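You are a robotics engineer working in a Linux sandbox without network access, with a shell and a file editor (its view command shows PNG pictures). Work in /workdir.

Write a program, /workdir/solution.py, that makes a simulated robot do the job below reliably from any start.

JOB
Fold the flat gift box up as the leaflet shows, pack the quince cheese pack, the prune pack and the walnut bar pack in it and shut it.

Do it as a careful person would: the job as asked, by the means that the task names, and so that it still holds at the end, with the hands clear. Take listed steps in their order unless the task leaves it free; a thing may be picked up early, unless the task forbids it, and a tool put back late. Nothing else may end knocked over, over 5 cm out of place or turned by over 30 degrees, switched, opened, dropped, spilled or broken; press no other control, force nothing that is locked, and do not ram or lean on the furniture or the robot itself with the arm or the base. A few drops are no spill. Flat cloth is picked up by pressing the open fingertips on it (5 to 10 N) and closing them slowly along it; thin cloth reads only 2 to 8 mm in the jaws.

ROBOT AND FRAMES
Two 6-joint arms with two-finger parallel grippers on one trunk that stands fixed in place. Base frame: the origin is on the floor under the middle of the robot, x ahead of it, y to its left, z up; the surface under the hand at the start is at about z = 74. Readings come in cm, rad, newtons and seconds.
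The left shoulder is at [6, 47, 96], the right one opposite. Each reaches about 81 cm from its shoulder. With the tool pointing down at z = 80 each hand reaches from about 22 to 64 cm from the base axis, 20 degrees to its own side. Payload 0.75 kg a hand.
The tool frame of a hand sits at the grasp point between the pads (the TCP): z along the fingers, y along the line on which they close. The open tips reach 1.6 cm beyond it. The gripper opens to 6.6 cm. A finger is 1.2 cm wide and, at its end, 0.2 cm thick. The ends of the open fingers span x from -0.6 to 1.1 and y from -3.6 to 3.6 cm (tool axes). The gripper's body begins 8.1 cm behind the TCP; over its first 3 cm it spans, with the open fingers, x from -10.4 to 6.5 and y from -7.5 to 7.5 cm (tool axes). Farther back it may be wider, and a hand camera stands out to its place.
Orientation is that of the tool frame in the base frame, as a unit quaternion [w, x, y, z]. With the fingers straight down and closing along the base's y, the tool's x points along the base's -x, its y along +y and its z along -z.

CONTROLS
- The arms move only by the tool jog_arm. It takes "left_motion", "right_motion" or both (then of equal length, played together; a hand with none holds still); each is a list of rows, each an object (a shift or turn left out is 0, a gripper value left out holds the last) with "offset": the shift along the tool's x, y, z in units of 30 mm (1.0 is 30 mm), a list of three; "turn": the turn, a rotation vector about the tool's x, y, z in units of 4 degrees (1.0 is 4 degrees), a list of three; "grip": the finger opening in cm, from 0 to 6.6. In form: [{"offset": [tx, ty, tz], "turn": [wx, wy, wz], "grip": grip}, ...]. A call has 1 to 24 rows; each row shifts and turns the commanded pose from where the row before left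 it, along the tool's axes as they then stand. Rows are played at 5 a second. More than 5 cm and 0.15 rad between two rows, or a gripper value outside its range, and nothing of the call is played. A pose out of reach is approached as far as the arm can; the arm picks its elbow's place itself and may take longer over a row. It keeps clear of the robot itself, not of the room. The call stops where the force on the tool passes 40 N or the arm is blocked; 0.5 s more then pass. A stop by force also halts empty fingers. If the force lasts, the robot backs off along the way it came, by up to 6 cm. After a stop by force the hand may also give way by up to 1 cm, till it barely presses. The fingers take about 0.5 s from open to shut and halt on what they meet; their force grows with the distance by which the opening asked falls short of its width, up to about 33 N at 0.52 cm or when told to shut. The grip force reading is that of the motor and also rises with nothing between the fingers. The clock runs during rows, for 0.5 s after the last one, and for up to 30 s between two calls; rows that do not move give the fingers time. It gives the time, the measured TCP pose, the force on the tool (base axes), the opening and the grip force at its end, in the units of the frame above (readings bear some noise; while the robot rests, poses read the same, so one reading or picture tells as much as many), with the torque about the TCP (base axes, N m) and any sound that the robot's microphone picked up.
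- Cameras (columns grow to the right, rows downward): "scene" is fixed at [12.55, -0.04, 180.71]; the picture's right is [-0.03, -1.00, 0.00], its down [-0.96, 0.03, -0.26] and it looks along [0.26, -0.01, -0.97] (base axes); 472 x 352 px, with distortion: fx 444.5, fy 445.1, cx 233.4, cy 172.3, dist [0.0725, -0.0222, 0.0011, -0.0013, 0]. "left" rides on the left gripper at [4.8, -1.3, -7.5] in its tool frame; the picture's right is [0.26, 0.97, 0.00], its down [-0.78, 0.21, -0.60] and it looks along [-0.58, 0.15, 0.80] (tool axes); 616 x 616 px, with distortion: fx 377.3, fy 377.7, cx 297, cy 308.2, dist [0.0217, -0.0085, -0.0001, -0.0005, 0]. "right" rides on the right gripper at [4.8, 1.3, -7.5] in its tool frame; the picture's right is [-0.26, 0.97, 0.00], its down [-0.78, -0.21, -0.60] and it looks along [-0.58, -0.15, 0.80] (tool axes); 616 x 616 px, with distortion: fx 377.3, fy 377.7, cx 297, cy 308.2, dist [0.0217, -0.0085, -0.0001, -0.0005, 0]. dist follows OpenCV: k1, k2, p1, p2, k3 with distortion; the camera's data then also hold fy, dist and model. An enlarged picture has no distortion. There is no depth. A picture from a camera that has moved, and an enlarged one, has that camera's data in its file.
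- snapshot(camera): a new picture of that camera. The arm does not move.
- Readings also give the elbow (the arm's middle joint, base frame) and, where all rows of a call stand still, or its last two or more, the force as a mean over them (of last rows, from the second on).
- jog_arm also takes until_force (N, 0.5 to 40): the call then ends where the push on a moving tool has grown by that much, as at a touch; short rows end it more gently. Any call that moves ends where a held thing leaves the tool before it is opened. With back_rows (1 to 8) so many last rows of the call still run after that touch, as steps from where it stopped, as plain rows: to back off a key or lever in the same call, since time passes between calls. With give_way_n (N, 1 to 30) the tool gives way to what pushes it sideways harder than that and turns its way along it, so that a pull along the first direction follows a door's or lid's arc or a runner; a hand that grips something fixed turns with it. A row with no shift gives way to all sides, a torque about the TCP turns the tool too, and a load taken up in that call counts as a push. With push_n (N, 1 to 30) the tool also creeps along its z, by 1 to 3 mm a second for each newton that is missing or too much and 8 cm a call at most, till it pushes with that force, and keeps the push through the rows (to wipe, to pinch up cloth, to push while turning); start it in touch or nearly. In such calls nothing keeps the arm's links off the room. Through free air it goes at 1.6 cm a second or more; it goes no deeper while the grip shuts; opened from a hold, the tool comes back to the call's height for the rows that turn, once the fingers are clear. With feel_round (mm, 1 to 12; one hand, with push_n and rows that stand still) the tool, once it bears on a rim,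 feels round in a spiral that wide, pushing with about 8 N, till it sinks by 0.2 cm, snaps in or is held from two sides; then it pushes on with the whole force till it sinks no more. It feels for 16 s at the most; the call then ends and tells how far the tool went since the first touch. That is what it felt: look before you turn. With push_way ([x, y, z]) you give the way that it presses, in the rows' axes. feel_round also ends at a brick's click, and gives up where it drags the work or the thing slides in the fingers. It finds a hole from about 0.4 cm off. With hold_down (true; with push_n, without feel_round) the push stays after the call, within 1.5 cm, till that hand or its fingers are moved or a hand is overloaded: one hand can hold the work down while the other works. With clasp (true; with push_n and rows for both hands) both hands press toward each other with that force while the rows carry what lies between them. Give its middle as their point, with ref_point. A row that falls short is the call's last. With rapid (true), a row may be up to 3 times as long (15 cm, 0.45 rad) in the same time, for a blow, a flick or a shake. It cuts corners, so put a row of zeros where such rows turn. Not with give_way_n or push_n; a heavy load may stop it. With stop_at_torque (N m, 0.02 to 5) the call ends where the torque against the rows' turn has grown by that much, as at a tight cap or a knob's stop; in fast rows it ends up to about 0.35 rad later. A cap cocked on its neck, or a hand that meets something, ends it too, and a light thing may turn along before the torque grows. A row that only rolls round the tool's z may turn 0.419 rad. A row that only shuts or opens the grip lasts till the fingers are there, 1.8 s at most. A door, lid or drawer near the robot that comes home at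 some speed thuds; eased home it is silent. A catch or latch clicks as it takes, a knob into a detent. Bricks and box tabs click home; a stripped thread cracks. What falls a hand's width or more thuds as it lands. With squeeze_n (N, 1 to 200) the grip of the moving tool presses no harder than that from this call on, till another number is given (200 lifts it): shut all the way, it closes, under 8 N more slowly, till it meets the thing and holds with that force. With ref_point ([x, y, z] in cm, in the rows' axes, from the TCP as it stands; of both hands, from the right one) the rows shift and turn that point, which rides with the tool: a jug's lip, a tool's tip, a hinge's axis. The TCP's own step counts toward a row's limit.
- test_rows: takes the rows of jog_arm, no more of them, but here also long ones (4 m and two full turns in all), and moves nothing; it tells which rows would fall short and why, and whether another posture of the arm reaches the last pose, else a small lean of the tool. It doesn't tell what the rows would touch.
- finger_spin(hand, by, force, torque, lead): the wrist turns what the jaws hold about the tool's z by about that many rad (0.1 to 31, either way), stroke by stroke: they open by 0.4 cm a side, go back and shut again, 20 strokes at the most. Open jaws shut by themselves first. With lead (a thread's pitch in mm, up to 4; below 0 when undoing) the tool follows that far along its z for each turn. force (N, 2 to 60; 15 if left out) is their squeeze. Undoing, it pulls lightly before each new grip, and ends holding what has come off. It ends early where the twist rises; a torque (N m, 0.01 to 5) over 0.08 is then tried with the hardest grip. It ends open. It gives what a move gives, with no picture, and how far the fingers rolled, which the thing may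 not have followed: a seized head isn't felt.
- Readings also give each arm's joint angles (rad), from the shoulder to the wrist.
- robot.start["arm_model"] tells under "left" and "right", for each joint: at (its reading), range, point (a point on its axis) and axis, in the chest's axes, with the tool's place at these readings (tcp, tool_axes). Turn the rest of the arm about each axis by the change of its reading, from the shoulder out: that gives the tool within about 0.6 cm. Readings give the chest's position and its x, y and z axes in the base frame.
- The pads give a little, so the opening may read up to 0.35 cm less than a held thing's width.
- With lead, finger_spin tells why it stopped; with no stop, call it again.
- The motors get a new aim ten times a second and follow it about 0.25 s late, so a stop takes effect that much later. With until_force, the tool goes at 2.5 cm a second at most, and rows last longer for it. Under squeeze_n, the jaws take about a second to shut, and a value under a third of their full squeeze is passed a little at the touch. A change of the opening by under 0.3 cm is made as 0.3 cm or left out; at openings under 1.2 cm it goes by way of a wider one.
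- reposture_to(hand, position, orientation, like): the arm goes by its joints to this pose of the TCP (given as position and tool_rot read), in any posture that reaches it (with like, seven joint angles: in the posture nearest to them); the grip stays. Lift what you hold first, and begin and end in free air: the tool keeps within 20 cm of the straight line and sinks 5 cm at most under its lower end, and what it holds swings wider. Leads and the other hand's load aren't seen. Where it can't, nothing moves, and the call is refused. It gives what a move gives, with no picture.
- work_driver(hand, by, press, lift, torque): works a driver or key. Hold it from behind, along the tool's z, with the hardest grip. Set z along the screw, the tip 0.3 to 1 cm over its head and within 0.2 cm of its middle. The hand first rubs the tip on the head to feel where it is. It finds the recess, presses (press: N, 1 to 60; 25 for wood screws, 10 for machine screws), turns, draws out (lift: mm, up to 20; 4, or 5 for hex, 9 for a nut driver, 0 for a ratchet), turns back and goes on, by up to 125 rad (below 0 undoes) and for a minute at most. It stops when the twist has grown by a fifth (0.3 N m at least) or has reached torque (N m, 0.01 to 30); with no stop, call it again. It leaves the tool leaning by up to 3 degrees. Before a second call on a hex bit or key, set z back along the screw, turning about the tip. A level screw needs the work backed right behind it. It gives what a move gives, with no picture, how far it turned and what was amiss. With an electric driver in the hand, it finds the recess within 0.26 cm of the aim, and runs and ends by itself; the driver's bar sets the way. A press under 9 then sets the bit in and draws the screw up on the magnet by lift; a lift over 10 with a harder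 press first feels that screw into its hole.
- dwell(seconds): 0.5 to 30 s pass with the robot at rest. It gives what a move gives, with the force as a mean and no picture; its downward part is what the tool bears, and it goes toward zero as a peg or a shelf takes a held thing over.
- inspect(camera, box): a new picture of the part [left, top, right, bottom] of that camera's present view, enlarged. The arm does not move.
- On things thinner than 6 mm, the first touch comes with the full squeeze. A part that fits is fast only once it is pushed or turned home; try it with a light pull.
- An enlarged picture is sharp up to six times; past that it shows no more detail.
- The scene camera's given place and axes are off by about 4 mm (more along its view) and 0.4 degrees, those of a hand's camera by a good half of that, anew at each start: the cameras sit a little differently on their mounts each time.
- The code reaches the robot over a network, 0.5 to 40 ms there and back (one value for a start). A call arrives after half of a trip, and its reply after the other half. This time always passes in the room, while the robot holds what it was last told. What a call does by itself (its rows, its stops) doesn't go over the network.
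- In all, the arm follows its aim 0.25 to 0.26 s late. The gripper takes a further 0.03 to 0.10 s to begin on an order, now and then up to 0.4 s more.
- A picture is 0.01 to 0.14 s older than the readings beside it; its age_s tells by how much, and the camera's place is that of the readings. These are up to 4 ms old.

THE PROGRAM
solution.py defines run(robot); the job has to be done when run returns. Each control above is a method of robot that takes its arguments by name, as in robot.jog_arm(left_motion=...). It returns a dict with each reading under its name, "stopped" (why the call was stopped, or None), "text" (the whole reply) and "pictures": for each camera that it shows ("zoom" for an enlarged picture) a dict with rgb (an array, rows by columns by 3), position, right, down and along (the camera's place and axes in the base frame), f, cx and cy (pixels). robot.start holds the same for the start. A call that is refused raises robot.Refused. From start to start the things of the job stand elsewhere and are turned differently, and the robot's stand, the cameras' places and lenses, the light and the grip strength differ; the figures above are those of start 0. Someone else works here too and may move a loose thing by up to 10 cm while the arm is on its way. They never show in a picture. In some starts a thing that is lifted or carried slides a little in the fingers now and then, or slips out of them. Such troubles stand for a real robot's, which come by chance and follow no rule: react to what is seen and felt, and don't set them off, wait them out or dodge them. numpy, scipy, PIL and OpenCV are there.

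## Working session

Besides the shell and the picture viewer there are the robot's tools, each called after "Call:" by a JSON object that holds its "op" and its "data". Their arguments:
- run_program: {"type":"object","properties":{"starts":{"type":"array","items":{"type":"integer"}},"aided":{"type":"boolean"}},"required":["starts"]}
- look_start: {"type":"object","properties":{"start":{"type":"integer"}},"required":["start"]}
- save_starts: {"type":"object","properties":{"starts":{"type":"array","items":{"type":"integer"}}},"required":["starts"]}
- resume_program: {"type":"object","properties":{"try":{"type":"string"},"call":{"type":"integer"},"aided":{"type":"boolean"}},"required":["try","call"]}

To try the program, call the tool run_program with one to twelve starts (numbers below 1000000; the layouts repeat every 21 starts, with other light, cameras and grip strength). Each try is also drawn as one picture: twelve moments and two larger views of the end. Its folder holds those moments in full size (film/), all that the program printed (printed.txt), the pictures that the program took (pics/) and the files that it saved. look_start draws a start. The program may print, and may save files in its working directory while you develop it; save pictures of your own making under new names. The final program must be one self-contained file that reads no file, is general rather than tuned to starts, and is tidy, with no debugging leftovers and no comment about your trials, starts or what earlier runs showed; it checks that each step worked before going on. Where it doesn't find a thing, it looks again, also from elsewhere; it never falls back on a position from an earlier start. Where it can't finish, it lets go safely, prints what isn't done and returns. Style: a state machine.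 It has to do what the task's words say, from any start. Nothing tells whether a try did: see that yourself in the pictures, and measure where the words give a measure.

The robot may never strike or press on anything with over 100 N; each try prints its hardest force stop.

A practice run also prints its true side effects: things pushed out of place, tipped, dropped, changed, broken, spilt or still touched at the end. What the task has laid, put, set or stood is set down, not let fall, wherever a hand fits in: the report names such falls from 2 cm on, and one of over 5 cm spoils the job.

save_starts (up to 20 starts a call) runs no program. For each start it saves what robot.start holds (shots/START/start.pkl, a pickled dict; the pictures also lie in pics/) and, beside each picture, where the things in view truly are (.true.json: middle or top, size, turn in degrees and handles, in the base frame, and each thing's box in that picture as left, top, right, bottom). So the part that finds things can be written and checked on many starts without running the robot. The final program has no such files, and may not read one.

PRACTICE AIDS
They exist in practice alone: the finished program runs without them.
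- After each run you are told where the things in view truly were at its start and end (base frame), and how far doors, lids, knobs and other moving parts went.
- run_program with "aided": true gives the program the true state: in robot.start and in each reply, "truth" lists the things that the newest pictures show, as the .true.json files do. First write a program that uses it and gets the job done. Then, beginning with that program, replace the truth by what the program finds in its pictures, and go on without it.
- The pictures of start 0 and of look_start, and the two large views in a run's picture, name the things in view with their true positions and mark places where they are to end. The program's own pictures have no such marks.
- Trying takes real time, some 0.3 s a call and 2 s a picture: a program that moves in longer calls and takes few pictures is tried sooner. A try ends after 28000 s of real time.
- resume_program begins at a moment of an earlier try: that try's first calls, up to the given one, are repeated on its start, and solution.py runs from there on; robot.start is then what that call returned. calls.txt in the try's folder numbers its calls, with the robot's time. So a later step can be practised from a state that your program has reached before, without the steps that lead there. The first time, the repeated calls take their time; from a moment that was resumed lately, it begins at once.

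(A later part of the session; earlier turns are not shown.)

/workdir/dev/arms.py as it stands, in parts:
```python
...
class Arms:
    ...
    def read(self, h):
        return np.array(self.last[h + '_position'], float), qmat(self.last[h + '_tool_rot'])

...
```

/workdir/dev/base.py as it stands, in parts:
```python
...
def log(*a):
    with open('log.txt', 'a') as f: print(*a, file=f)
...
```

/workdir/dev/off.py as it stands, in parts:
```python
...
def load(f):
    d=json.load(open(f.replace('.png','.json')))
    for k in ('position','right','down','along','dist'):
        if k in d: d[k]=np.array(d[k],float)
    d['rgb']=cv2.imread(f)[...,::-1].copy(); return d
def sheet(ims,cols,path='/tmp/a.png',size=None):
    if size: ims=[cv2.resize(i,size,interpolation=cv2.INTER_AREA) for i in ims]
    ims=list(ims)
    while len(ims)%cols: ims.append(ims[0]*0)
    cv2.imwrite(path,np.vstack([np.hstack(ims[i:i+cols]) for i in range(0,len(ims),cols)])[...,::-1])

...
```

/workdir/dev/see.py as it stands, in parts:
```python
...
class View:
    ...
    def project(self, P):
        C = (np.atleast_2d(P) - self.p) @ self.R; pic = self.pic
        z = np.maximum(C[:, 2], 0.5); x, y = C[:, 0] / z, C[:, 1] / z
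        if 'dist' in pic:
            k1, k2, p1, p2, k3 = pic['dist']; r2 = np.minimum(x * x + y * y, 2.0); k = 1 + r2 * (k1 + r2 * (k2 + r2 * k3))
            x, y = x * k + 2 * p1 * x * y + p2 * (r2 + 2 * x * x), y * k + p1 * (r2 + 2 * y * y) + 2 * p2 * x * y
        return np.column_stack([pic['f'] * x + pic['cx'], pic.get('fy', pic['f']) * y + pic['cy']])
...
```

```bash
cd /workdir/dev; cat job.py
```

```text
X, Y = np.array([1.0, 0, 0]), np.array([0, 1.0, 0])


def tand(a):
    return math.tan(math.radians(a))


def polar(a):
    return math.cos(math.radians(a)), math.sin(math.radians(a))


def leaning(toward, angle):
    """The direction of fingers whose hand leans toward a level direction."""
    c, s = polar(angle)
    return -c * UP - s * unit(toward)


class Job(Arms):
    def __init__(self, robot):
        super().__init__(robot)
        self.holding = {}

    # ---- seeing

    def view(self, cam, region=None):
        if region is None:
            pic = self.call('snapshot', camera=cam)['pictures'][cam]
        else:
            pic = self.call('inspect', camera=cam, box=[int(v) for v in region])['pictures']['zoom']
        view = View(pic, cam) if cam == 'scene' else View(pic, cam, self.read_joints(cam), self.read(cam))
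        view.screens = np.vstack([self.balls(h)[:FINGERS] if h == cam else self.silhouette(h) for h in HANDS]) + [0, 0, 0, 0.2]
        return self.est.admit(view)

    def silhouette(self, h):
        pts = fk(h, self.posture(h), True)[3]
        return np.vstack([self.balls(h)] + [[*(pts[1] + t * (pts[2] - pts[1])), 4.5] for t in np.linspace(0, 1, 7)])

    def overhead(self, points):
        """An enlarged scene picture of these points."""
        whole = self.est.admit(self.whole)
        u = whole.project(np.array(points, float))
        size = np.array([whole.w, whole.h])
        half = size * np.clip(np.max((np.ptp(u, axis=0) + 24) / size), 0.17, 1) / 2
        middle = np.clip((u.min(0) + u.max(0)) / 2, half, size - half)
        return self.view('scene', np.r_[middle - half, middle + half])

    def look(self, views, **seek):
        """Updates the estimate from these views; the folds in seek are sought between two angles."""
        views = [self.view(w) if isinstance(w, str) else w for w in views]
        best = None
        for slack, reaches in ((0.08, (20, 12, 8, 5, 4, 3)), (0.7, (60, 40, 25, 15, 8, 5, 3))):
            est = copy.deepcopy(self.est)
            est.loosen(slack, 2 * slack)
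            x = est.fit(views, reaches, skip=[k for name in seek for k in BELOW[name]])[0] if seek else est.x
            for name, (low, high) in seek.items():
                angle, _ = est.scan(views, x, name, low, high)
                est.expect(4, **{name: angle})
                x[est.index(name)] = angle
            est.x, est.C, share, good = est.fit(views, (8, 5, 4, 3) if seek else reaches, x)
            if best is None or good > 1.2 * best[1] + 5:
                best = share, good, est
            if share > 0.6:
                break
        share, good, est = best
        if share > 0.25:
            self.est = est
        self.seen('+'.join(w.cam[0] for w in views) + ('*' if slack > .5 else ''), share, good)
        return share

    def angle(self, name):
        return self.est.x[self.est.index(name)]

    # ---- aims in the box's frame

    def place(self, point, z, y, grip, at=(0, 0, TIP), force=(0, 0, 0)):
        """The aim that puts the tool's point `at` on a point of the box's frame, whose heights count from the table."""
        box = self.est.box()
        R = box.R @ tool(z, y)
        return Aim(box.p - UP * CARD / 2 + box.R @ np.array(point, float) - R @ np.array(at, float), R, grip, box.R @ np.array(force, float), at)

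    def against(self, name, angles, point, z, y, grip, finger=0, depth=1.2, push=0.0, clear=0.0):
        """The aim at which a finger (0: both) touches a panel's outer face, reaching past a point of its edge."""
        Rp, tp = panel_frames(dict(self.est.box().ang, **angles))[name]
        R, at = tool(z, y), np.array([0, finger * grip / 2, TIP])
        tip = Rp @ [*point, 0] + tp + depth * R[:, 2]
        pts = (tip + (finger_edges(grip, (finger,) if finger else (1, -1)) - at) @ R.T - tp) @ Rp
        over = pts[inside(PANELS[name][3], pts[:, 0], pts[:, 1]), 2]
        tip = tip - Rp[:, 2] * ((over.max() if len(over) else 0) + CARD / 2 + clear)
        return self.place(tip + UP * CARD / 2, z, y, grip, at, Rp[:, 2] * push)

    def toward_shoulder(self, h, point):
        box = self.est.box()
        return unit(((MIRROR[h] @ SHOULDER - box.p) @ box.R - np.array([point[0], point[1], 0])) * [1, 1, 0])

    def presses(self, h, spots, grip=5.0):
        """Aims for pressing on the base with both fingertips, the handier ones first."""
        for lean in (25, 35, 15, 45):
            for swing in (0, 30, -30, 60, -60):
                for spot in spots:
                    toward = rot(UP, swing) @ self.toward_shoulder(h, spot)
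                    yield self.place([*spot, CARD + 0.6 * polar(lean)[1]], leaning(toward, lean), np.cross(UP, toward) * -1, grip)

    def choose(self, h, options, way, spots=None, enough=1.0, least=-9.0):
        """The room of the first option whose way has enough, the option, and a press for the other hand at one of the spots."""
        best, box = (least, None, None), self.est.box()
        for option in options:
            room, balls = swept(h, way(*option), self.room, box)
            if room <= best[0]:
                continue
            for left, press in [(room, None)] if spots is None else self.beside(OTHER[h], spots(*option), balls, box):
                if min(room, left) > best[0]:
                    best = min(room, left), option, press
                if best[0] >= min(room, enough):
                    break
            if best[0] >= enough:
                break
        return best

    def beside(self, g, spots, balls, box):
        for press in self.presses(g, spots):
            own, filled = swept(g, [press, press.moved(UP * 6)], self.room, box)
            if filled is not None:
                shanks = np.delete(filled[:FINGERS], [0, FINGERS // 2], 0)
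                yield min(own, gap(balls, filled) + 0.2, box_gap(shanks, box) + 1.2), press

    def corners(self):
        Rs, ts = self.est.box().frames()
        return np.array([t + R @ [*c, 0] for R, t, panel in zip(Rs, ts, PANELS.values()) for c in panel[3]])

    def stands_well(self):
        """Whether the box is clear of the leaflet and the robot, with its base on the table."""
        corners = self.corners()
        return self.room.box_gap(corners) > 1.5 and corners[:4, 0].min() > self.room.near_edge - 1

    def arrange(self, wish, h, options, way, spots=None, fit=lambda: True):
        """Chooses an option and a press; where the hands have no room, first slides the box to a place near the wish."""
        for attempt in range(4):
            room, option, press = self.choose(h, options, way, spots)
            log('   choose', h, round(room, 1), option, '' if press is None else f1(np.r_[(press.p + press.R[:, 2] * TIP - self.est.box().p) @ self.est.box().R, press.R[:, 2] @ self.est.box().R]))
            if room >= 0.6 - 0.4 * attempt and fit():
                return option, press
            here, best = self.est.x[PLACE].copy(), (-0.5, None)
            for place in self.room.places(wish):
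                self.est.x[PLACE] = place
                if self.stands_well() and fit():
                    room = self.choose(h, options, way, spots, 1.5, best[0] + 0.1)
                    if room[1] is not None:
                        best = room[0], place
                    if best[0] >= 1.5:
                        break
            self.est.x[PLACE] = here
            log('   place', best)
            if best[1] is None:
                break
            self.drag(*best[1])
        raise Setback('no room for the hands')

    def hold(self, h, press, force=11):
        self.travel(h, press.moved(UP * 6))
        self.look([h])
        self.go({h: [press.moved(UP * 1.0), press.moved(0, force=-3 * UP), press.moved(0, force=-force * UP)]}, step=2)
        self.holding[h] = self.aim[h]

    def let_go(self, h):
        if self.holding.pop(h, None) is None:
            return
        a = self.aim[h]
        if a.grip == 0:
            self.go({h: [a.moved(0, 4.0)] * 2 + [self.backed(a.moved(0, 4.0), 6.5)]}, step=2)
        else:
            self.go({h: [a.moved(0), a.moved(UP * 6)]}, step=2)

    def withdraw(self):
        """Takes both hands out of the scene camera's view, the working one first."""
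        for h in sorted(HANDS, key=lambda h: h in self.holding):
            self.let_go(h)
            if np.linalg.norm(self.aim[h].p - self.home(h).p) > 1:
                self.travel(h, self.home(h))

    def survey(self, **seek):
        self.withdraw()
        zoom, before = self.overhead(self.corners()), (self.est.x.copy(), self.est.C.copy())
        if self.look([zoom], **seek) < 0.4:
            self.est.x, self.est.C = before
            self.find(range(-30, 31, 2))
            self.look([self.overhead(self.corners())], **seek)

    def find(self, turns):
        self.whole = self.view('scene')
        place, score = find_box(self.whole, self.est.box(), turns)
        log('   find', f1(place, 2), round(float(score), 2))
        if score < 0.25:
            raise Setback('the box is not in sight')
        self.est.x[PLACE] = place
        self.est.loosen(1, 2)

    def braced(self, h, force):
        """The holding aim of the other hand, set against a push of this one."""
        a = self.holding[OTHER[h]]
        return a.moved(0, force=a.force - 0.75 * force * [1, 1, 0])

    # ---- folding

    def edge_aim(self, edge, lean, flip, tilt, angle, push=0.0, lift=0.0, out=0.0, high=0.0):
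        """The outer fingertip on a flat panel's edge as it swings up, pushing toward its crease."""
        crease, outward, length, along = edge
        c, s = polar(angle)
        radial, tangent = c * outward + s * UP, c * UP - s * outward
        z = -UP - outward * tand(tilt) - along * tand(lean)
        point = crease + (length + out) * radial + UP * (0.05 + 0.6 * polar(abs(lean))[1] * 0.5 + high)
        return self.place(point, z, flip * outward, 6.6, (0, flip * 3.3, TIP), lift * tangent - push * radial)

    def prise_way(self, edge, lean, flip, top, tilt=5):
        def aim(*args, **kw):
            return self.edge_aim(edge, lean, flip, tilt, *args, **kw)
        return [aim(0, out=0.8, high=6), aim(0, out=1.0), aim(top), aim(top - 10, out=1.5)]

    def engage(self, h, edge, lean, flip, tilt, push):
        """Sets a fingertip on the table and pushes it against a flat panel's edge."""
        def aim(*args, **kw):
            return self.edge_aim(edge, lean, flip, tilt, 0, *args, **kw)
        self.travel(h, aim(out=0.9, high=6))
        self.look([h])
        self.go({h: [aim(out=0.9, high=1.5)]})
        self.est.loosen(0.1, 0.3)
        self.look([h])
        self.go({h: [aim(out=0.7, high=0.5), aim(lift=-3, out=0.7)]})
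        self.show('down', h)
        for part in (0.55, 1):
            a = aim(push * part, -3)
            self.go({h: [a], OTHER[h]: [self.braced(h, a.force)]})
        self.show('in', h)

    def prise(self, h, edge, lean, flip, top, tilt=5, push=8.5, lift=3.5):
        """Lifts a flat panel by the friction of a fingertip that pushes on its edge."""
        def aim(*args, **kw):
            return self.edge_aim(edge, lean, flip, tilt, *args, **kw)
        g = OTHER[h]
        self.engage(h, edge, lean, flip, tilt, push)
        angles = top * np.linspace(0, 1, 24) ** 1.5
        way = [aim(a, push, lift * min(1, a * edge[2] / 110)) for a in angles]
        self.play({h: way, g: [self.braced(h, a.force) for a in way]})
        self.show('up', h)
        self.go({h: [aim(top, out=0.3), aim(top - 10, out=1.5)], g: [self.holding[g]]})
        self.est.loosen(0.4, 1.5)

    def side_push(self, name, place, lean, flip, angle, **kw):
        s = 1 if name == 'far' else -1
        depth = min(1.2 + max(0, angle - 90) / 65, 5.07 * polar(min(angle, 90))[1] - 0.3)
        return self.against(name, {name: angle}, (s * 13.72, place), -UP - s * X * tand(10) - Y * tand(lean), flip * s * X, 3.6, flip, max(depth, 0.3), **kw)

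    def fold_side(self, name, top=150, h='left'):
        s = 1 if name == 'far' else -1
        def edge(place):
            return np.array([s * 8.65, place, 0]), s * X, 5.07, Y
        def way(place, lean, flip):
            return self.prise_way(edge(place), lean, flip, 55) + [self.side_push(name, place, lean, flip, a) for a in (25, 90, top)]
        options = [(place, lean, flip) for lean in (4, 10, 0, -6) for place in (0, 3, -3, 6, -6) for flip in (-s, s)]
        (place, lean, flip), press = self.arrange((35 if s > 0 else 40, 4), h, options, way, lambda place, *_: [(-s * d, place + e) for e in (0, -2) for d in (2, 4)])
        self.hold(OTHER[h], press, 13)
        if self.angle(name) < 12:
            self.prise(h, edge(place), lean, flip, 55)
            self.look([h], **{name: (0, 45)})
        a = self.angle(name)
        if a < 12:
            raise Setback('the side did not come up')
        def push(angle, **kw):
            return self.side_push(name, place, lean, flip, angle, **kw)
        self.go({h: [push(a).moved(self.est.box().R @ X * s * 1.0), push(a)] + [push(b, push=min(2.5, (b - a) / 10)) for b in np.linspace(a, 134, 20)]})
        force = 6.0
        for _ in range(4):
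            self.go({h: [push(top, push=force)]}, step=0.5)
            self.show('over', h)
            short = self.miss(h)[2]
            if short < 0.1 or force > 16:
                break
            force += min(4, 1 + 5 * short)
        self.dwell(10)
        self.show('held', h)
        self.go({h: [push(b) for b in np.linspace(top, 80, 10)] + [push(80).moved(UP * 5)]})
        self.est.loosen(0.3, 1)
        self.est.expect(8, **{name: 88, name + '_fe': -15, name + '_be': -15})
        self.survey(**{name: (15, 105)})

    def pinch(self, name, angles, point, inward, flip, grip):
        """The aim whose fingertips lie on both faces of a panel at this point of the blank, pointing along `inward`."""
        Rp, tp = panel_frames(dict(self.est.box().ang, **angles))[name]
        aim = self.place(Rp @ [*point, 0][:3] + tp + UP * CARD / 2, Rp @ [*inward, 0], flip * Rp[:, 2], grip)
        aim.folds = angles
        return aim

    @staticmethod
    def backed(a, distance):
        return a.moved(-a.R[:, 2] * distance)

    def shut(self, h, a):
        self.play({h: [a.moved(0, 0.0)] * 3})
        if not 0.03 < self.opening(h) < 0.6:
            log('  NOT HELD', self.opening(h))

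    def fold_ear(self, name, top=142):
        side, h = PANELS[name][0], 'right' if name.endswith('fe') else 'left'
        s, e = (1 if side == 'far' else -1), SIDE[h]
        def aim(flip, angle, grip=0.0, lean=88):
            return self.pinch(name, {name: angle, side: lean}, (s * 11.6, e * 12.4), (-s, 0), flip, grip)
        def astride(flip):
            upright, leant = aim(flip, a, 3.0), aim(flip, a, 3.0, self.angle(side))
            return upright.moved(leant.p - upright.p)
        def way(flip):
            return [astride(flip)] + [aim(flip, b) for b in np.linspace(a, top, 6)]
        a = self.angle(name)
        (flip,), press = self.arrange((34 if s > 0 else 38, 4), h, [(1,), (-1,)], way, lambda _: [(0, -e * 3), (0, -e * 5), (-s * 2.5, -e * 4)])
        self.hold(OTHER[h], press, 9)
        self.travel(h, self.backed(astride(flip), 4))
        self.look([h])
        self.go({h: [astride(flip)]}, step=1.5)
        self.shut(h, self.aim[h])
        self.show('shut', h)
        self.go({h: [aim(flip, b) for b in np.linspace(a, top, 22)]}, turn=7)
        self.show('ear', h)
        self.dwell(8)
        self.go({h: [aim(flip, b) for b in np.linspace(top, 84, 9)]}, turn=7)
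        self.go({h: [aim(flip, 84, 2.0), aim(flip, 84, 2.0), self.backed(aim(flip, 84, 2.0), 4)]})
        self.est.loosen(0.3, 1)
        self.est.expect(3, **{side: 87, name: 83})
        self.survey()

    def raise_front(self, h='right'):
        edge = np.array([0, -14.93, 0]), -Y, 4.79, X
        def held(flip, front, grip=0.0):
            return self.pinch('inner', {'front': front, 'top': 0, 'inner': 55 * (1 - front / 92)}, (0, -17.9), (0, 1), flip, grip)
        def way(flip):
            return self.prise_way(edge, 0, flip, 58, 25) + [held(-flip, a) for a in (0, 45, 92)]
        (flip,), press = self.arrange((35, 4), h, [(1,), (-1,)], way, lambda _: [(0, 3), (0, 5), (0, 1)])
        self.hold(OTHER[h], press, 13)
        self.prise(h, edge, 0, flip, 58, 25, push=7.5)
        self.est.expect(3, front=0, top=0)
        self.look([h], inner=(0, 50))
        shut = held(-flip, 0)
        under = shut.moved(-shut.R[:, 1] * flip * 1.35, 3.0)
        low = self.place([0, -20.0, 0.7], shut.R[:, 2] @ self.est.box().R, shut.R[:, 1] @ self.est.box().R, 3.0, (0, flip * 1.5, TIP))
        self.go({h: [low.moved(self.est.box().R @ [0, -1.0, 1.0]), low, under]}, step=1)
        self.show('under', h)
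        self.play({h: [shut.moved(-shut.R[:, 1] * flip * (g / 2 - 0.15), g) for g in (2.2, 1.3)]})
        self.shut(h, shut)
        self.show('shut', h)
        self.go({h: [held(-flip, a) for a in np.linspace(0, 92, 20)]})
        self.show('front up', h)
        self.view('left')
        self.dwell(5)
        self.go({h: [held(-flip, a) for a in np.linspace(92, 60, 5)] + [held(-flip, 60, 3.0)] * 2 + [self.backed(held(-flip, 60, 3.0), 4)]})
        self.est.loosen(0.3, 1)
        self.est.expect(8, front=50, top=0, inner=5)
        self.survey(front=(0, 90))

    def crease_top(self, h='right'):
        """Bends the crease at the front wall's top, with the pads over the narrow strip beyond it."""
        def held(flip, front, top, grip=0.0):
            return self.pinch('top', {'front': front, 'top': top}, (0, -14.36), (0, 1), flip, grip)
        def astride(flip):
            return held(flip, self.angle('front'), self.angle('top') + self.angle('inner') / 2, 3.5)
        def way(flip):
            return [self.backed(astride(flip), 7), astride(flip), held(flip, 35, 50), held(flip, 20, 100)]
        (flip,), press = self.arrange((35, 4), h, [(1,), (-1,)], way, lambda _: [(0, 3), (0, 5), (0, 1)])
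        self.hold(OTHER[h], press, 12)
        self.travel(h, self.backed(astride(flip), 7))
        self.look([h])
        self.go({h: [self.backed(astride(flip), 3)]})
        self.look([h])
        self.go({h: [astride(flip)]}, step=1)
        self.settle(h)
        a = self.angle('front')
        self.shut(h, astride(flip))
        self.show('shut', h)
        self.go({h: [held(flip, np.interp(b, [0, 100], [a, 20]), b) for b in np.linspace(10, 50, 8)]})
        self.show('top', h)
        self.go({h: [held(flip, np.interp(b, [0, 100], [a, 20]), b) for b in np.linspace(50, 100, 8)]})
        self.show('top', h)
        self.view('left')
        self.dwell(5)
        loose = held(flip, 40, 65, 3.5)
        self.go({h: [held(flip, 40, 65), loose, loose, self.backed(loose, 7)]})
        self.est.loosen(0.3, 1)
        self.est.expect(5, front=42, top=54, inner=24)
        self.look([h])

    def roll_front(self, h='right'):
        def on(flip, front, top, inner, tilt, grip, push=0.0, clear=0.0):
            Rp, tp = panel_frames({'front': front, 'top': top, 'inner': inner})['inner']
            point = Rp @ [0, -18.4, -0.3 - clear] + tp + UP * CARD / 2
            return self.place(point, -UP + Y * tand(tilt), flip * Y, grip, (0, flip * grip / 2, TIP), push * Rp[:, 2])
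        def start(flip, clear):
            return on(flip, *[self.angle(n) for n in ('front', 'top', 'inner')], 20, 5.0, clear=clear)
        def squeeze(flip, grip, height=0.6):
            return self.place([0, grip / 2 - 9.31, height], -UP, flip * Y, grip)
        def rolling(flip):
            return [on(flip, 72, 65, 30, 20, 4.8, 1.5), on(flip, 90, 75, 35, 20, 4.4, 3), on(flip, 90, 88, 55, 3, 3.2, 4)]
        def way(flip):
            return [start(flip, 1.5)] + rolling(flip) + [squeeze(flip, 1.0)]
        (flip,), press = self.arrange((35, 4), h, [(1,), (-1,)], way, lambda _: [(0, 3), (0, 5), (0, 1)])
        if OTHER[h] not in self.holding:
            self.hold(OTHER[h], press, 12)
        self.travel(h, start(flip, 1.5).moved(UP * 2))
        self.go({h: [start(flip, 1.5), start(flip, 0)]})
        self.go({h: rolling(flip)}, step=0.6, turn=3)
        self.show('bend', h)
        self.go({h: [squeeze(flip, 3.4, 1.5), squeeze(flip, 3.4)]}, step=0.6)
        self.show('low', h)
        self.play({h: [squeeze(flip, g) for g in (2.8, 2.2, 1.7, 1.3) for _ in range(2)]})
        self.clicks = 0
        for n, f in ((200, 0), (7, 8), (2, 12)):
            self.play({h: [squeeze(flip, 1.0, 0.9).moved(0, 0.0, -f * UP)] * 4}, squeeze_n=n)
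            self.show(f'squeeze {n} {f} {self.fine()}', h)
        self.go({h: [squeeze(flip, 1.0).moved(0, 3.0)] * 2 + [squeeze(flip, 1.0, 7.5).moved(0, 3.0)]}, squeeze_n=200)
        self.est.loosen(0.3, 1)
        self.est.expect(2, front=90, far=89, near=89, far_fe=90, near_fe=90, top=80, inner=100)

    def seat_tabs(self, h='right'):
        """Presses on the double wall's top, over both tabs."""
        def aim(flip, lean, height, force=0.0):
            return self.place([0, -8.45, height], leaning(-Y, lean), flip * X, 6.6, force=-force * UP)
        _, (flip, lean), _ = self.choose(h, [(f, a) for a in (0, 5) for f in (1, -1)], lambda f, a: [aim(f, a, 5.4)])
        self.travel(h, aim(flip, lean, 8.5))
        self.look([h])
        self.go({h: [aim(flip, lean, 6.2)]})
        self.settle(h)
        self.go({h: [aim(flip, lean, 5.5, 4)]})
        self.go({h: [aim(flip, lean, 5.5, 10)]})
        self.dwell(2)
        self.show('seat ' + self.fine(), h)
        self.go({h: [aim(flip, lean, 5.6), aim(flip, lean, 9)]})
        self.est.expect(2, top=88, inner=91)
        self.survey()

    def clamps(self, tilts=(0,)):
        """Ways to pinch the double wall from above, at these tilts of the box."""
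        for slant in (10, 25, 0):
            for flip in (1, -1):
                c, n = polar(slant)
                yield [self.pinch('front', {'tilt': t}, (0, -10.8, 0.33), (n, c), flip, 4.5) for t in tilts]

    def clamp(self, tilts=(0,), h='right'):
        """Takes the box by its double wall; gives the hand's aims for these tilts."""
        _, (k,), _ = self.choose(h, [(k,) for k in range(6)], lambda k: list(self.clamps(tilts))[k])
        def aims():
            return list(self.clamps(tilts))[k]
        self.travel(h, self.backed(aims()[0], 6.5))
        self.look([h])
        self.go({h: [aims()[0]]}, step=1.5)
        self.settle(h)
        self.play({h: [aims()[0].moved(0, 0.0)] * 3})
        self.show('clamp', h)
        self.holding[h] = self.aim[h]
        return [a.moved(0, 0.0) for a in aims()]

    def guide(self, name, point, slants, stages, rest, h='left', tilt=0):
        """Pinches a part of the lid and leads it through stages of the folds' angles, holds it at the last, and lets it go at rest."""
        def aim(slant, flip, angles, grip=0.0):
            c, n = polar(slant)
            return self.pinch(name, angles, point, (n, -c), flip, grip)
        def path(slant, flip, marks, n):
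            ends = list(itertools.accumulate([{**self.est.box().ang, 'tilt': tilt}] + marks, lambda a, b: {**a, **b}))
            return [aim(slant, flip, {k: a[k] + (b[k] - a[k]) * t for k in a}) for a, b in zip(ends, ends[1:]) for t in np.linspace(0, 1, n + 1)[1:]]
        def way(slant, flip):
            return [self.backed(aim(slant, flip, {'tilt': tilt}, 5.0), 6)] + path(slant, flip, stages + [rest], 3)
        (slant, flip), _ = self.arrange((35, 0), h, [(a, f) for a in slants for f in (1, -1)], way)
        g = OTHER[h]
        if tilt or g not in self.holding:
            tipping = self.clamp(np.linspace(0, tilt, 13))
        if tilt:
            self.play({g: tipping})
            self.est.tilt = tilt
            self.est.expect(3, back=self.angle('back'))
            self.show('tipped', g)
        self.travel(h, self.backed(aim(slant, flip, {}, 5.5), 6))
        self.look([h])
        self.go({h: [aim(slant, flip, {}, 5.5)]}, step=1.5)
        self.shut(h, self.aim[h])
        self.show('shut', h)
        aims = path(slant, flip, stages + [rest], 12)
        if tilt:
            self.play({h: aims[:12], g: tipping[-2::-1]})
            self.est.tilt, aims = 0.0, aims[12:]
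            self.show('level', 'both')
        self.go({h: aims[:-12]}, turn=7)
        self.show(name, h)
        self.dwell(6)
        loose = aims[-1].moved(0, 4.0)
        self.go({h: aims[-12:] + [loose, loose, self.backed(loose, 7)]}, turn=7)
        self.est.loosen(0.3, 1)
        self.est.expect(5, **{'back': self.angle('back'), 'lid': self.angle('lid'), **rest})
        self.look([h])

    def raise_back(self):
        self.guide('flap', (0, 33.3), (15, 0, 30), [{'tilt': 0, 'back': 33}, {'back': 90, 'lid': 5}], {'back': 53, 'lid': 0}, tilt=20)

    def fold_wing(self, name, top=115):
        s = 1 if name == 'far_wing' else -1
        self.guide(name, (s * 11.0, 27.2), (-20 * s, -35 * s, -10 * s), [{name: top}], {name: 0.58 * top})

    def fold_flap(self, top=120):
        self.guide('flap', (0, 33.3), (15, 30, 0), [{'back': 20, 'flap': 60}, {'back': 10, 'flap': top}], {'back': 40, 'flap': 0.58 * top})

    def drag(self, x, y, yaw):
        """Slides the box under pressing fingertips to another place; it takes both hands to turn it."""
        box = self.est.box()
        def carried(a, t):
            turn = Rz((yaw - box.yaw) * t)
            p = box.p + turn @ (a.p - box.p) + t * np.array([x - box.p[0], y - box.p[1], 0])
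            return Aim(p, turn @ a.R, a.grip, a.force)
        def handiest(h, spots):
            best = 0.0, None
            for press in self.presses(h, spots):
                room, filled = swept(h, [press], self.room, box)
                if filled is not None and best[0] < 1:
                    shanks = np.delete(filled[:FINGERS], [0, FINGERS // 2], 0)
                    room = min(room, box_gap(shanks, box) + 0.6, swept(h, [carried(press, t) for t in (0.5, 1)], self.room)[0])
                    best = max(best, (room, press), key=lambda b: b[0])
            return best[1]
        lid_flat = abs(self.angle('back')) + abs(self.angle('lid')) < 8
        presses = {'right': handiest('right', [(0, -3), (-3, -3)]), 'left': handiest('left', [(0, 22), (-3, 22)]) if lid_flat else None}
        if None in presses.values():
            yaw = box.yaw
            presses = next(({h: a} for h in HANDS if (a := handiest(h, [(0, 0), (-3, 3 * SIDE[h])]))), None)
            if presses is None:
                raise Setback('neither hand can slide the box')
        for h, press in presses.items():
            self.hold(h, press, 5)
        ways = {h: [carried(self.aim[h], t) for t in np.linspace(0, 1, 21)] for h in presses}
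        self.play(ways)
        self.play({h: [way[-1].moved(-self.miss(h) * [1, 1, 0], force=way[-1].force)] for h, way in ways.items()})
        self.show('dragged', 'both')
        self.aim.update({h: way[-1] for h, way in ways.items()})
        self.est.x[PLACE] = x, y, yaw
        self.est.loosen(1, 3)
        self.survey()
```

```bash
cd /workdir
ls runs | tail -3; ls runs/038_start5 runs/038_start5/film; cat dev/v; ls shots/5 shots/5/pics; python3 -c "
import json;d=json.load(open('shots/5/pics/000_scene.true.json'));
import pprint
for x in (d if isinstance(d,list) else d.get('things',d)): print(x)
" | cut -c1-330 | head -30
```

```text
036_start5
037_start5
038_start5
runs/038_start5:
calls.txt
ck_back.pkl
ck_far_wing.pkl
ck_flap.pkl
ck_near_wing.pkl
film
film.png
log.txt
pic245.pkl
pic252.pkl
pic259.pkl
pic262.pkl
pic268.pkl
pic271.pkl
pic277.pkl
pic280.pkl
pic286.pkl
pic290.pkl
pics
printed.txt
solution.py
trace.pkl

runs/038_start5/film:
00_568s.png
01_568s.png
02_601s.png
03_601s.png
04_601s.png
05_635s.png
06_635s.png
07_672s.png
08_672s.png
09_672s.png
10_700s.png
11_700s.png
#!/usr/bin/env python3
import sys,glob,os
exec(open('/workdir/dev/off.py').read())
a=sys.argv[1:]; run=None; W=460
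while a and a[0][0] in 'rw':
    if a[0][0]=='r': run=int(a[0][1:])
    else: W=int(a[0][1:])
    a=a[1:]
ns=picns(run)
if a: ns=[n for x in a for n in ns if int(x.split('-')[0])<=n<=int(x.split('-')[-1])]
ims=[]
for n in ns:
    p=picn(n,run); im=p['rgb']; s=W/max(im.shape[:2]); ims.append((cv2.resize(im,None,fx=s,fy=s,interpolation=cv2.INTER_AREA),f'{n} {p["cam"]}'))
Hh=max(i.shape[0] for i,_ in ims); out=[]
for im,n in ims:
    o=np.zeros((Hh,W,3),np.uint8); o[:im.shape[0],:min(W,im.shape[1])]=im[:,:W]; cv2.putText(o,n,(4,16),0,.55,(255,255,0),2); out.append(o)
sheet(out,min(len(out),max(1,1900//W)))
print(rundir(run),ns)
shots/5:
pics
start.pkl

shots/5/pics:
000_left.json
000_left.png
000_left.true.json
000_right.json
000_right.png
000_right.true.json
000_scene.json
000_scene.png
000_scene.true.json
{'name': 'flat gift box', 'centre': [33.8, 5.1, 74.1], 'size': [17.3, 18.3, 0.3], 'yaw': -8.0, 'tilt': 0, 'foot_top_z': [74.0, 74.3], 'box': [152, 149, 228, 219]}
{'name': 'quince cheese pack', 'centre': [29.9, -26.1, 75.1], 'size': [7.0, 4.5, 2.2], 'yaw': -164.0, 'tilt': 0, 'foot_top_z': [74.0, 76.2], 'box': [301, 156, 331, 190]}
{'name': 'flat gift box inside', 'top': [33.8, 5.3, 74.3], 'size': [14.6, 14.6], 'yaw': -8.0}
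{'name': 'prune pack', 'centre': [32.3, -41.4, 75.1], 'size': [8.5, 4.8, 2.2], 'yaw': -73.0, 'tilt': 0, 'foot_top_z': [74.0, 76.2], 'box': [354, 136, 395, 168]}
{'name': 'walnut bar pack', 'centre': [42.2, -21.0, 75.0], 'size': [8.0, 4.0, 2.0], 'yaw': 80.0, 'tilt': 0, 'foot_top_z': [74.0, 76.0], 'box': [269, 122, 302, 139]}
{'name': 'flat gift box front wall', 'centre': [32.1, -6.5, 74.1], 'moves': 'turns', 'axis': [-0.99, 0.14, 0.0], 'pivot': [32.5, -3.9, 74.1], 'now': -0.0, 'shut_open': [90.0, 0.0], 'box': [226, 149, 250, 215]}
{'name': 'flat gift box wall top', 'centre': [31.7, -9.3, 74.1], 'moves': 'turns', 'axis': [-0.99, 0.14, 0.0], 'pivot': [31.8, -9.0, 74.1], 'now': -0.0, 'shut_open': [90.0, 0.0], 'box': [246, 157, 251, 212]}
{'name': 'flat gift box left front ear', 'centre': [21.0, -4.9, 74.1], 'handles': [[21.7, -7.3, 74.1]], 'moves': 'turns', 'axis': [-0.99, 0.14, 0.0], 'pivot': [21.4, -2.0, 74.1], 'now': -0.0, 'shut_open': [90.0, 0.0], 'box': [227, 215, 252, 235]}
{'name': 'flat gift box left side', 'centre': [22.6, 6.7, 74.1], 'moves': 'turns', 'axis': [0.14, 0.99, 0.0], 'pivot': [25.2, 6.4, 74.1], 'now': 0.0, 'shut_open': [90.0, 0.0], 'box': [154, 215, 228, 240]}
{'name': 'flat gift box inner wall', 'centre': [31.3, -12.1, 74.1], 'handles': [[31.1, -13.8, 74.1]], 'moves': 'turns', 'axis': [-0.99, 0.14, 0.0], 'pivot': [31.7, -9.6, 74.1], 'now': 0.0, 'shut_open': [90.0, 0.0], 'box': [249, 146, 273, 212]}
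{'name': 'flat gift box right front ear', 'centre': [43.2, -8.1, 74.1], 'handles': [[42.5, -10.2, 74.1]], 'moves': 'turns', 'axis': [-0.99, 0.14, 0.0], 'pivot': [43.7, -5.2, 74.1], 'now': -0.0, 'shut_open': [90.0, 0.0], 'box': [223, 127, 247, 143]}
{'name': 'flat gift box right side', 'centre': [44.9, 3.6, 74.1], 'moves': 'turns', 'axis': [-0.14, -0.99, 0.0], 'pivot': [42.3, 3.9, 74.1], 'now': 0.0, 'shut_open': [90.0, 0.0], 'box': [153, 127, 223, 149]}
{'name': 'flat gift box back wall', 'centre': [35.4, 16.8, 74.1], 'moves': 'turns', 'axis': [0.99, -0.14, 0.0], 'pivot': [35.0, 14.2, 74.1], 'now': -0.0, 'shut_open': [90.0, 0.0], 'box': [132, 150, 153, 219]}
{'name': 'flat gift box left back ear', 'centre': [24.3, 18.3, 74.1], 'handles': [[25.6, 20.3, 74.1]], 'moves': 'turns', 'axis': [0.99, -0.14, 0.0], 'pivot': [23.8, 15.5, 74.1], 'now': 0.0, 'shut_open': [90.0, 0.0], 'box': [130, 220, 154, 240]}
{'name': 'flat gift box right back ear', 'centre': [46.5, 15.1, 74.1], 'handles': [[46.4, 17.4, 74.1]], 'moves': 'turns', 'axis': [0.99, -0.14, 0.0], 'pivot': [46.2, 12.3, 74.1], 'now': 0.0, 'shut_open': [90.0, 0.0], 'box': [130, 131, 154, 150]}
{'name': 'flat gift box lid', 'centre': [37.0, 27.9, 74.1], 'moves': 'turns', 'axis': [0.99, -0.14, 0.0], 'pivot': [35.7, 19.3, 74.1], 'now': 0.0, 'shut_open': [90.0, 0.0], 'box': [59, 153, 132, 222]}
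```

View /workdir/runs/038_start5/film.png

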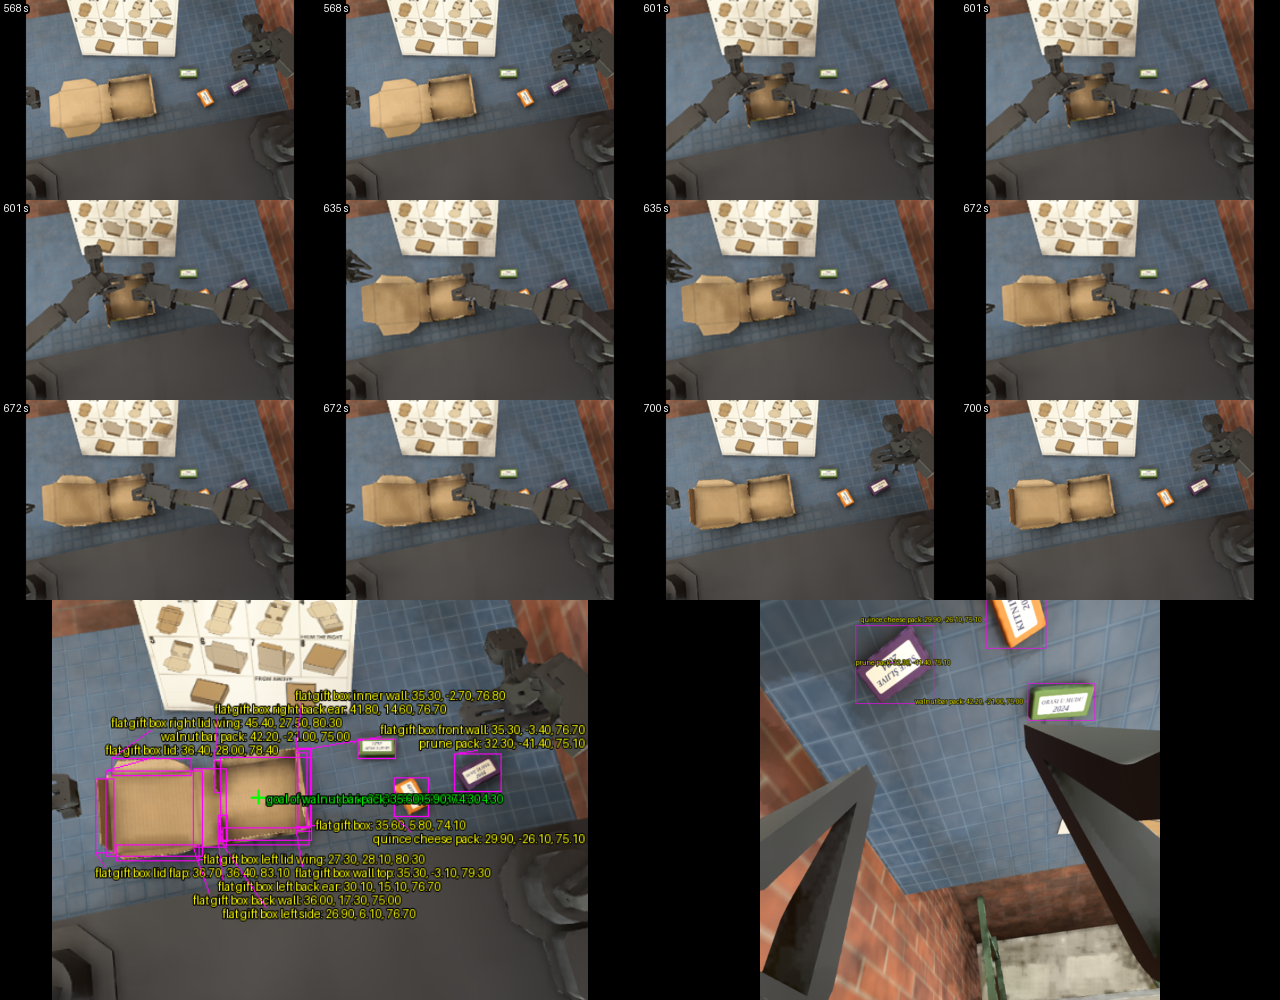

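```bash
cd /workdir; cat runs/038_start5/log.txt; ls *.png 2>/dev/null; ls; ls start0/pics
```

```text
   choose left 5.1 (15, -1) 
[245] look r* 0.52 55 d=[-0.2,-0.5,-0.6]   
[249] clamp r:[0.1,-8.9,2.0] e=[0.1,-0.1,0.2] F=[-4,-6,4] g=0.85 front=90 inner=93 
[250] tipped r:[0.1,-9.3,2.4] e=[0.1,0.2,0.6] F=[5,9,-6] g=0.85 back=-2 inner=94 lid=-1 box=35.7,5.0,-2 tilt 20
[252] look l* 0.38 71 d=[-0.2,-0.4,-1.2]   box=35.8,5.0,-2 tilt 20
[254] shut l:[0.3,30.9,13.3] e=[0.3,-0.3,0.2] F=[-5,-2,4] g=0.18 flap=-1 box=35.8,5.0,-3 tilt 20
[255] level l:[0.2,29.3,13.8] e=[0.2,-0.1,0.4] F=[6,2,-7] g=0.18 r:[0.2,-8.5,2.7] e=[0.2,0.2,0.9] F=[-6,-11,2] g=0.81 inner=93 lid=13 flap=-3 top=88 box=35.8,5.6,-2 tilt 2
[256] flap l:[-0.0,7.8,24.9] e=[-0.0,0.3,0.6] F=[-5,10,-4] g=0.18 back=85 near=89 lid=10 box=35.7,5.8,-2 tilt 3
[259] look l* 0.46 88 d=[0.3,-1.2,-1.6] WRONG {inner: 91/94, back: 53/34} back=34 inner=94 near_be=84 lid=-1 flap=0 far_be=85 far=89 top=86 box=35.8,5.8,-2 tilt 1
CK back 259 t=605
   choose left 2.0 (-20, 1) 
[262] look l* 0.30 141 d=[-0.6,-1.3,-0.2]   
[264] shut l:[11.2,23.9,10.3] e=[0.2,-0.4,0.4] F=[12,0,0] g=0.18 near_be=85 lid=-3 
[265] far_wing l:[7.4,22.8,12.5] e=[0.3,-0.2,0.5] F=[10,-2,-5] g=0.18 back=36 lid=-4 far_wing=113 box=35.8,5.9,-2 tilt 2
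[268] look l 0.71 201 d=[-0.5,-0.7,-0.5] WRONG {lid: -0/-3} near_be=84 lid=-3 far_wing=65 box=35.7,5.9,-2 tilt 1
CK far_wing 268 t=635
   choose left 1.1 (10, -1) 
[271] look l* 0.39 191 d=[-0.5,-0.7,-0.5]   
[273] shut l:[-10.8,24.1,10.0] e=[0.2,-0.3,0.1] F=[-1,3,4] g=0.18 near_be=85 near_wing=1 lid=-4 box=35.7,5.8,-2 tilt 1
[274] near_wing l:[-7.1,22.9,12.2] e=[-0.0,-0.1,0.2] F=[-7,0,1] g=0.18 near_be=84 near_wing=112 lid=-5 flap=-12 box=35.6,5.8,-2 tilt 1
[277] look l 0.66 134 d=[-0.4,-0.2,-0.8]  near_wing=65 lid=-3 flap=-1 
CK near_wing 277 t=661
   choose left 2.0 (15, -1) 
[280] look l* 0.59 126 d=[-0.3,-0.3,-0.9]   
[282] shut l:[-0.0,28.8,13.7] e=[-0.0,-0.4,0.1] F=[-4,0,2] g=0.18 lid=-2 
[283] flap l:[0.2,29.9,5.3] e=[0.2,0.1,0.4] F=[-5,8,5] g=0.18 back=13 inner=95 lid=-1 flap=117 box=35.8,5.6,-2 tilt 2
[286] look l* 0.05 4 d=[-0.3,-0.3,-0.9] WRONG {back: 40/20} back=20 inner=94 flap=68 box=35.6,5.8,-2
[290] look s 0.70 379 d=[-0.2,-0.7,-0.3]  back=19 lid=-2 far_be=84 top=85 
CK flap 290 t=699
__pycache__
dev
pics
runs
shots
solution.py
start0
000_left.json
000_left.png
000_right.json
000_right.png
000_scene.json
000_scene.png
```

```bash
cd /workdir/dev; ls ../shots | sort -n | tr '\n' ' '; cat > /tmp/p1.py <<'E'
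exec(open('/workdir/dev/off.py').read())
ims=[]
for s in range(21):
    p=load(f'/workdir/shots/{s}/pics/000_scene.png'); T=json.load(open(f'/workdir/shots/{s}/pics/000_scene.true.json'))
    T=T if isinstance(T,list) else T['things']
    row=[]
    for n in ('quince','prune','walnut'):
        t=[x for x in T if x['name'].startswith(n)]
        if not t: row.append(np.zeros((120,120,3),np.uint8)); continue
        u=project(p,t[0]['centre'])[0]
        row.append(cv2.resize(cv2.getRectSubPix(p['rgb'],(52,52),tuple(map(float,u))),(120,120),interpolation=cv2.INTER_CUBIC))
    im=np.hstack(row); cv2.putText(im,str(s),(2,14),0,.5,(255,255,0),2); ims.append(im)
sheet(ims,4)
E
python3 /tmp/p1.py
```

```text
0 1 2 3 4 5 6 7 8 9 10 11 12 13 14 15 16 17 18 19 20 
```

View /tmp/a.png

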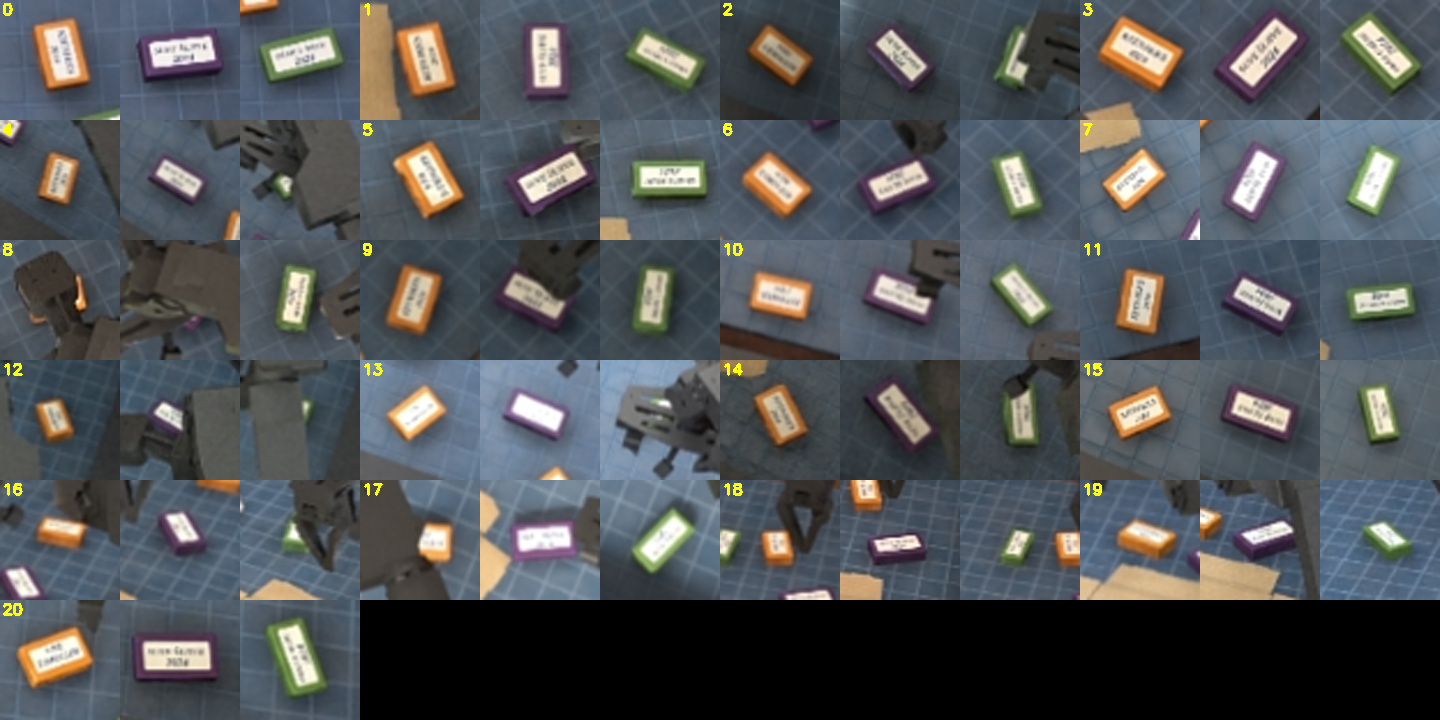

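```bash
cd /workdir/dev; cat > /tmp/p2.py <<'E'
exec(open('/workdir/dev/off.py').read())
import matplotlib; matplotlib.use('Agg'); import matplotlib.pyplot as plt
fig,ax=plt.subplots(1,2,figsize=(14,7))
def ch(v): 
    v=np.log(np.asarray(v,float)+6); return v[...,0]-v[...,2], v[...,1]-(v[...,0]+v[...,2])/2
for s in range(21):
  for ci,cam in enumerate(('scene','right')):
    p=load(f'/workdir/shots/{s}/pics/000_{cam}.png'); T=json.load(open(f'/workdir/shots/{s}/pics/000_{cam}.true.json'))
    T=T if isinstance(T,list) else T['things']
    for t in T:
        n=t['name'][:5]
        if n in('quinc','prune','walnu'):
            l,tp,r,b=t['box']; c=p['rgb'][max(tp,0):b,max(l,0):r].reshape(-1,3)
            if len(c)<50: continue
            c=c[np.random.choice(len(c),60)]
            ax[ci].scatter(*ch(c),s=4,c={'quinc':'orange','prune':'purple','walnu':'green'}[n])
        elif t['name']=='flat gift box':
            l,tp,r,b=t['box']; c=p['rgb'][max(tp,0):b,max(l,0):r].reshape(-1,3)
            if len(c)<50: continue
            c=c[np.random.choice(len(c),30)]
            ax[ci].scatter(*ch(c),s=4,c='k')
for a in ax: a.grid(); a.set_xlim(-1,2.6); a.set_ylim(-1,1)
plt.tight_layout(); plt.savefig('/tmp/a.png',dpi=90)
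E
python3 /tmp/p2.py
```

```text
Traceback (most recent call last):
  File "/tmp/p2.py", line 2, in <module>
    import matplotlib; matplotlib.use('Agg'); import matplotlib.pyplot as plt
    ^^^^^^^^^^^^^^^^^
ModuleNotFoundError: No module named 'matplotlib'
```

View /tmp/a.png

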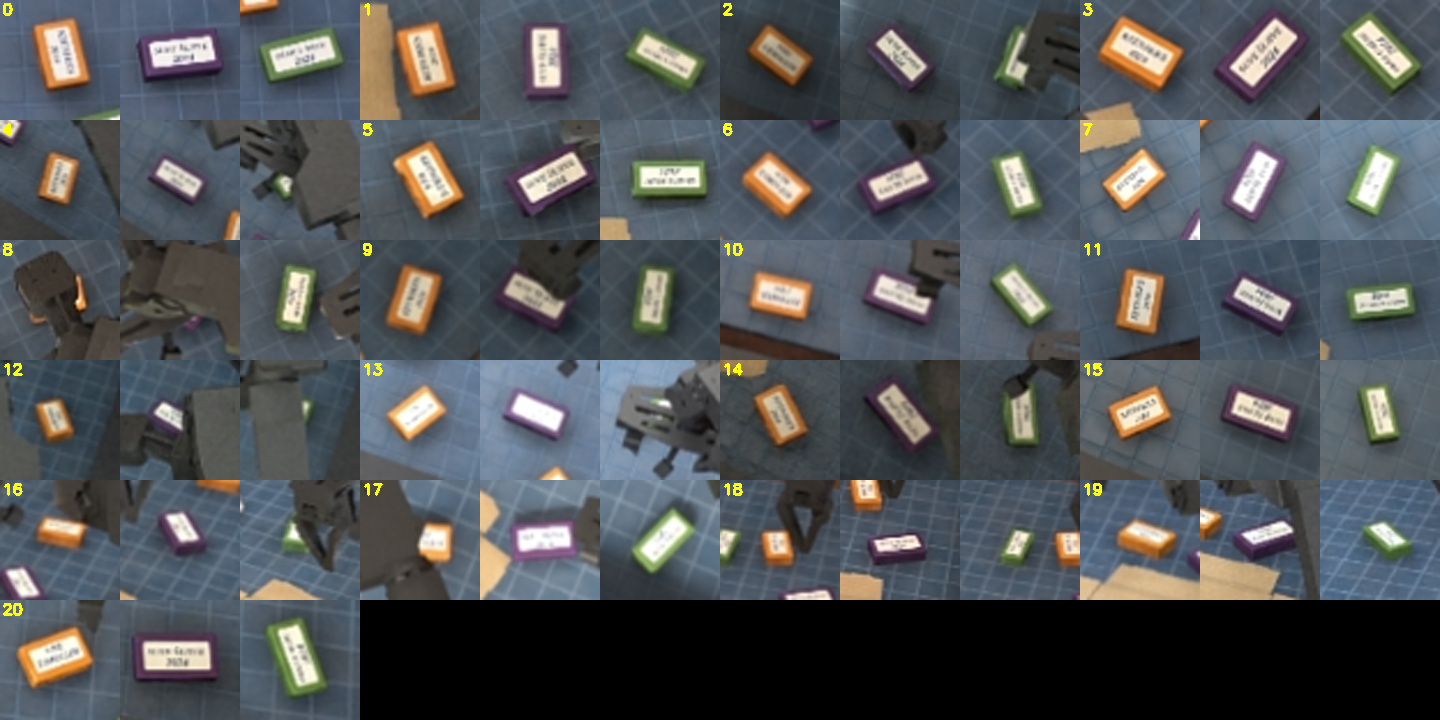

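```bash
cd /workdir/dev; cat > /tmp/p2.py <<'E'
exec(open('/workdir/dev/off.py').read())
ims=[np.full((400,640,3),255,np.uint8) for _ in range(2)]
def px(a,b): return int((a+1)*180),int((1.1-b)*180)
for im in ims:
    for a in np.arange(-1,2.6,.5): cv2.line(im,px(a,-1.2),px(a,1.2),(200,200,200)); cv2.putText(im,f'{a}',px(a,-1.05),0,.4,(0,0,0))
    for b in np.arange(-1,1.1,.5): cv2.line(im,px(-1,b),px(2.6,b),(200,200,200)); cv2.putText(im,f'{b}',px(-1,b),0,.4,(0,0,0))
def ch(v): 
    v=np.log(np.asarray(v,float)+6); return v[...,0]-v[...,2], v[...,1]-(v[...,0]+v[...,2])/2
col={'quinc':(255,140,0),'prune':(160,0,200),'walnu':(0,160,0),'flat ':(0,0,0)}
for s in range(21):
  for ci,cam in enumerate(('scene','right')):
    p=load(f'/workdir/shots/{s}/pics/000_{cam}.png'); T=json.load(open(f'/workdir/shots/{s}/pics/000_{cam}.true.json'))
    T=T if isinstance(T,list) else T['things']
    for t in T:
        n=t['name'][:5]
        if n in('quinc','prune','walnu') or t['name']=='flat gift box':
            l,tp,r,b=t['box']; c=cv2.GaussianBlur(p['rgb'],(0,0),.8)[max(tp,0):b,max(l,0):r].reshape(-1,3)
            if len(c)<50: continue
            c=c[np.random.choice(len(c),150 if n!='flat ' else 40)]
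            for a,b in zip(*ch(c)): cv2.circle(ims[ci],px(a,b),1,col[n],-1)
sheet(ims,2)
E
python3 /tmp/p2.py
```

```text
Traceback (most recent call last):
  File "/tmp/p2.py", line 17, in <module>
    l,tp,r,b=t['box']; c=cv2.GaussianBlur(p['rgb'],(0,0),.8)[max(tp,0):b,max(l,0):r].reshape(-1,3)
             ~^^^^^^^
KeyError: 'box'
```

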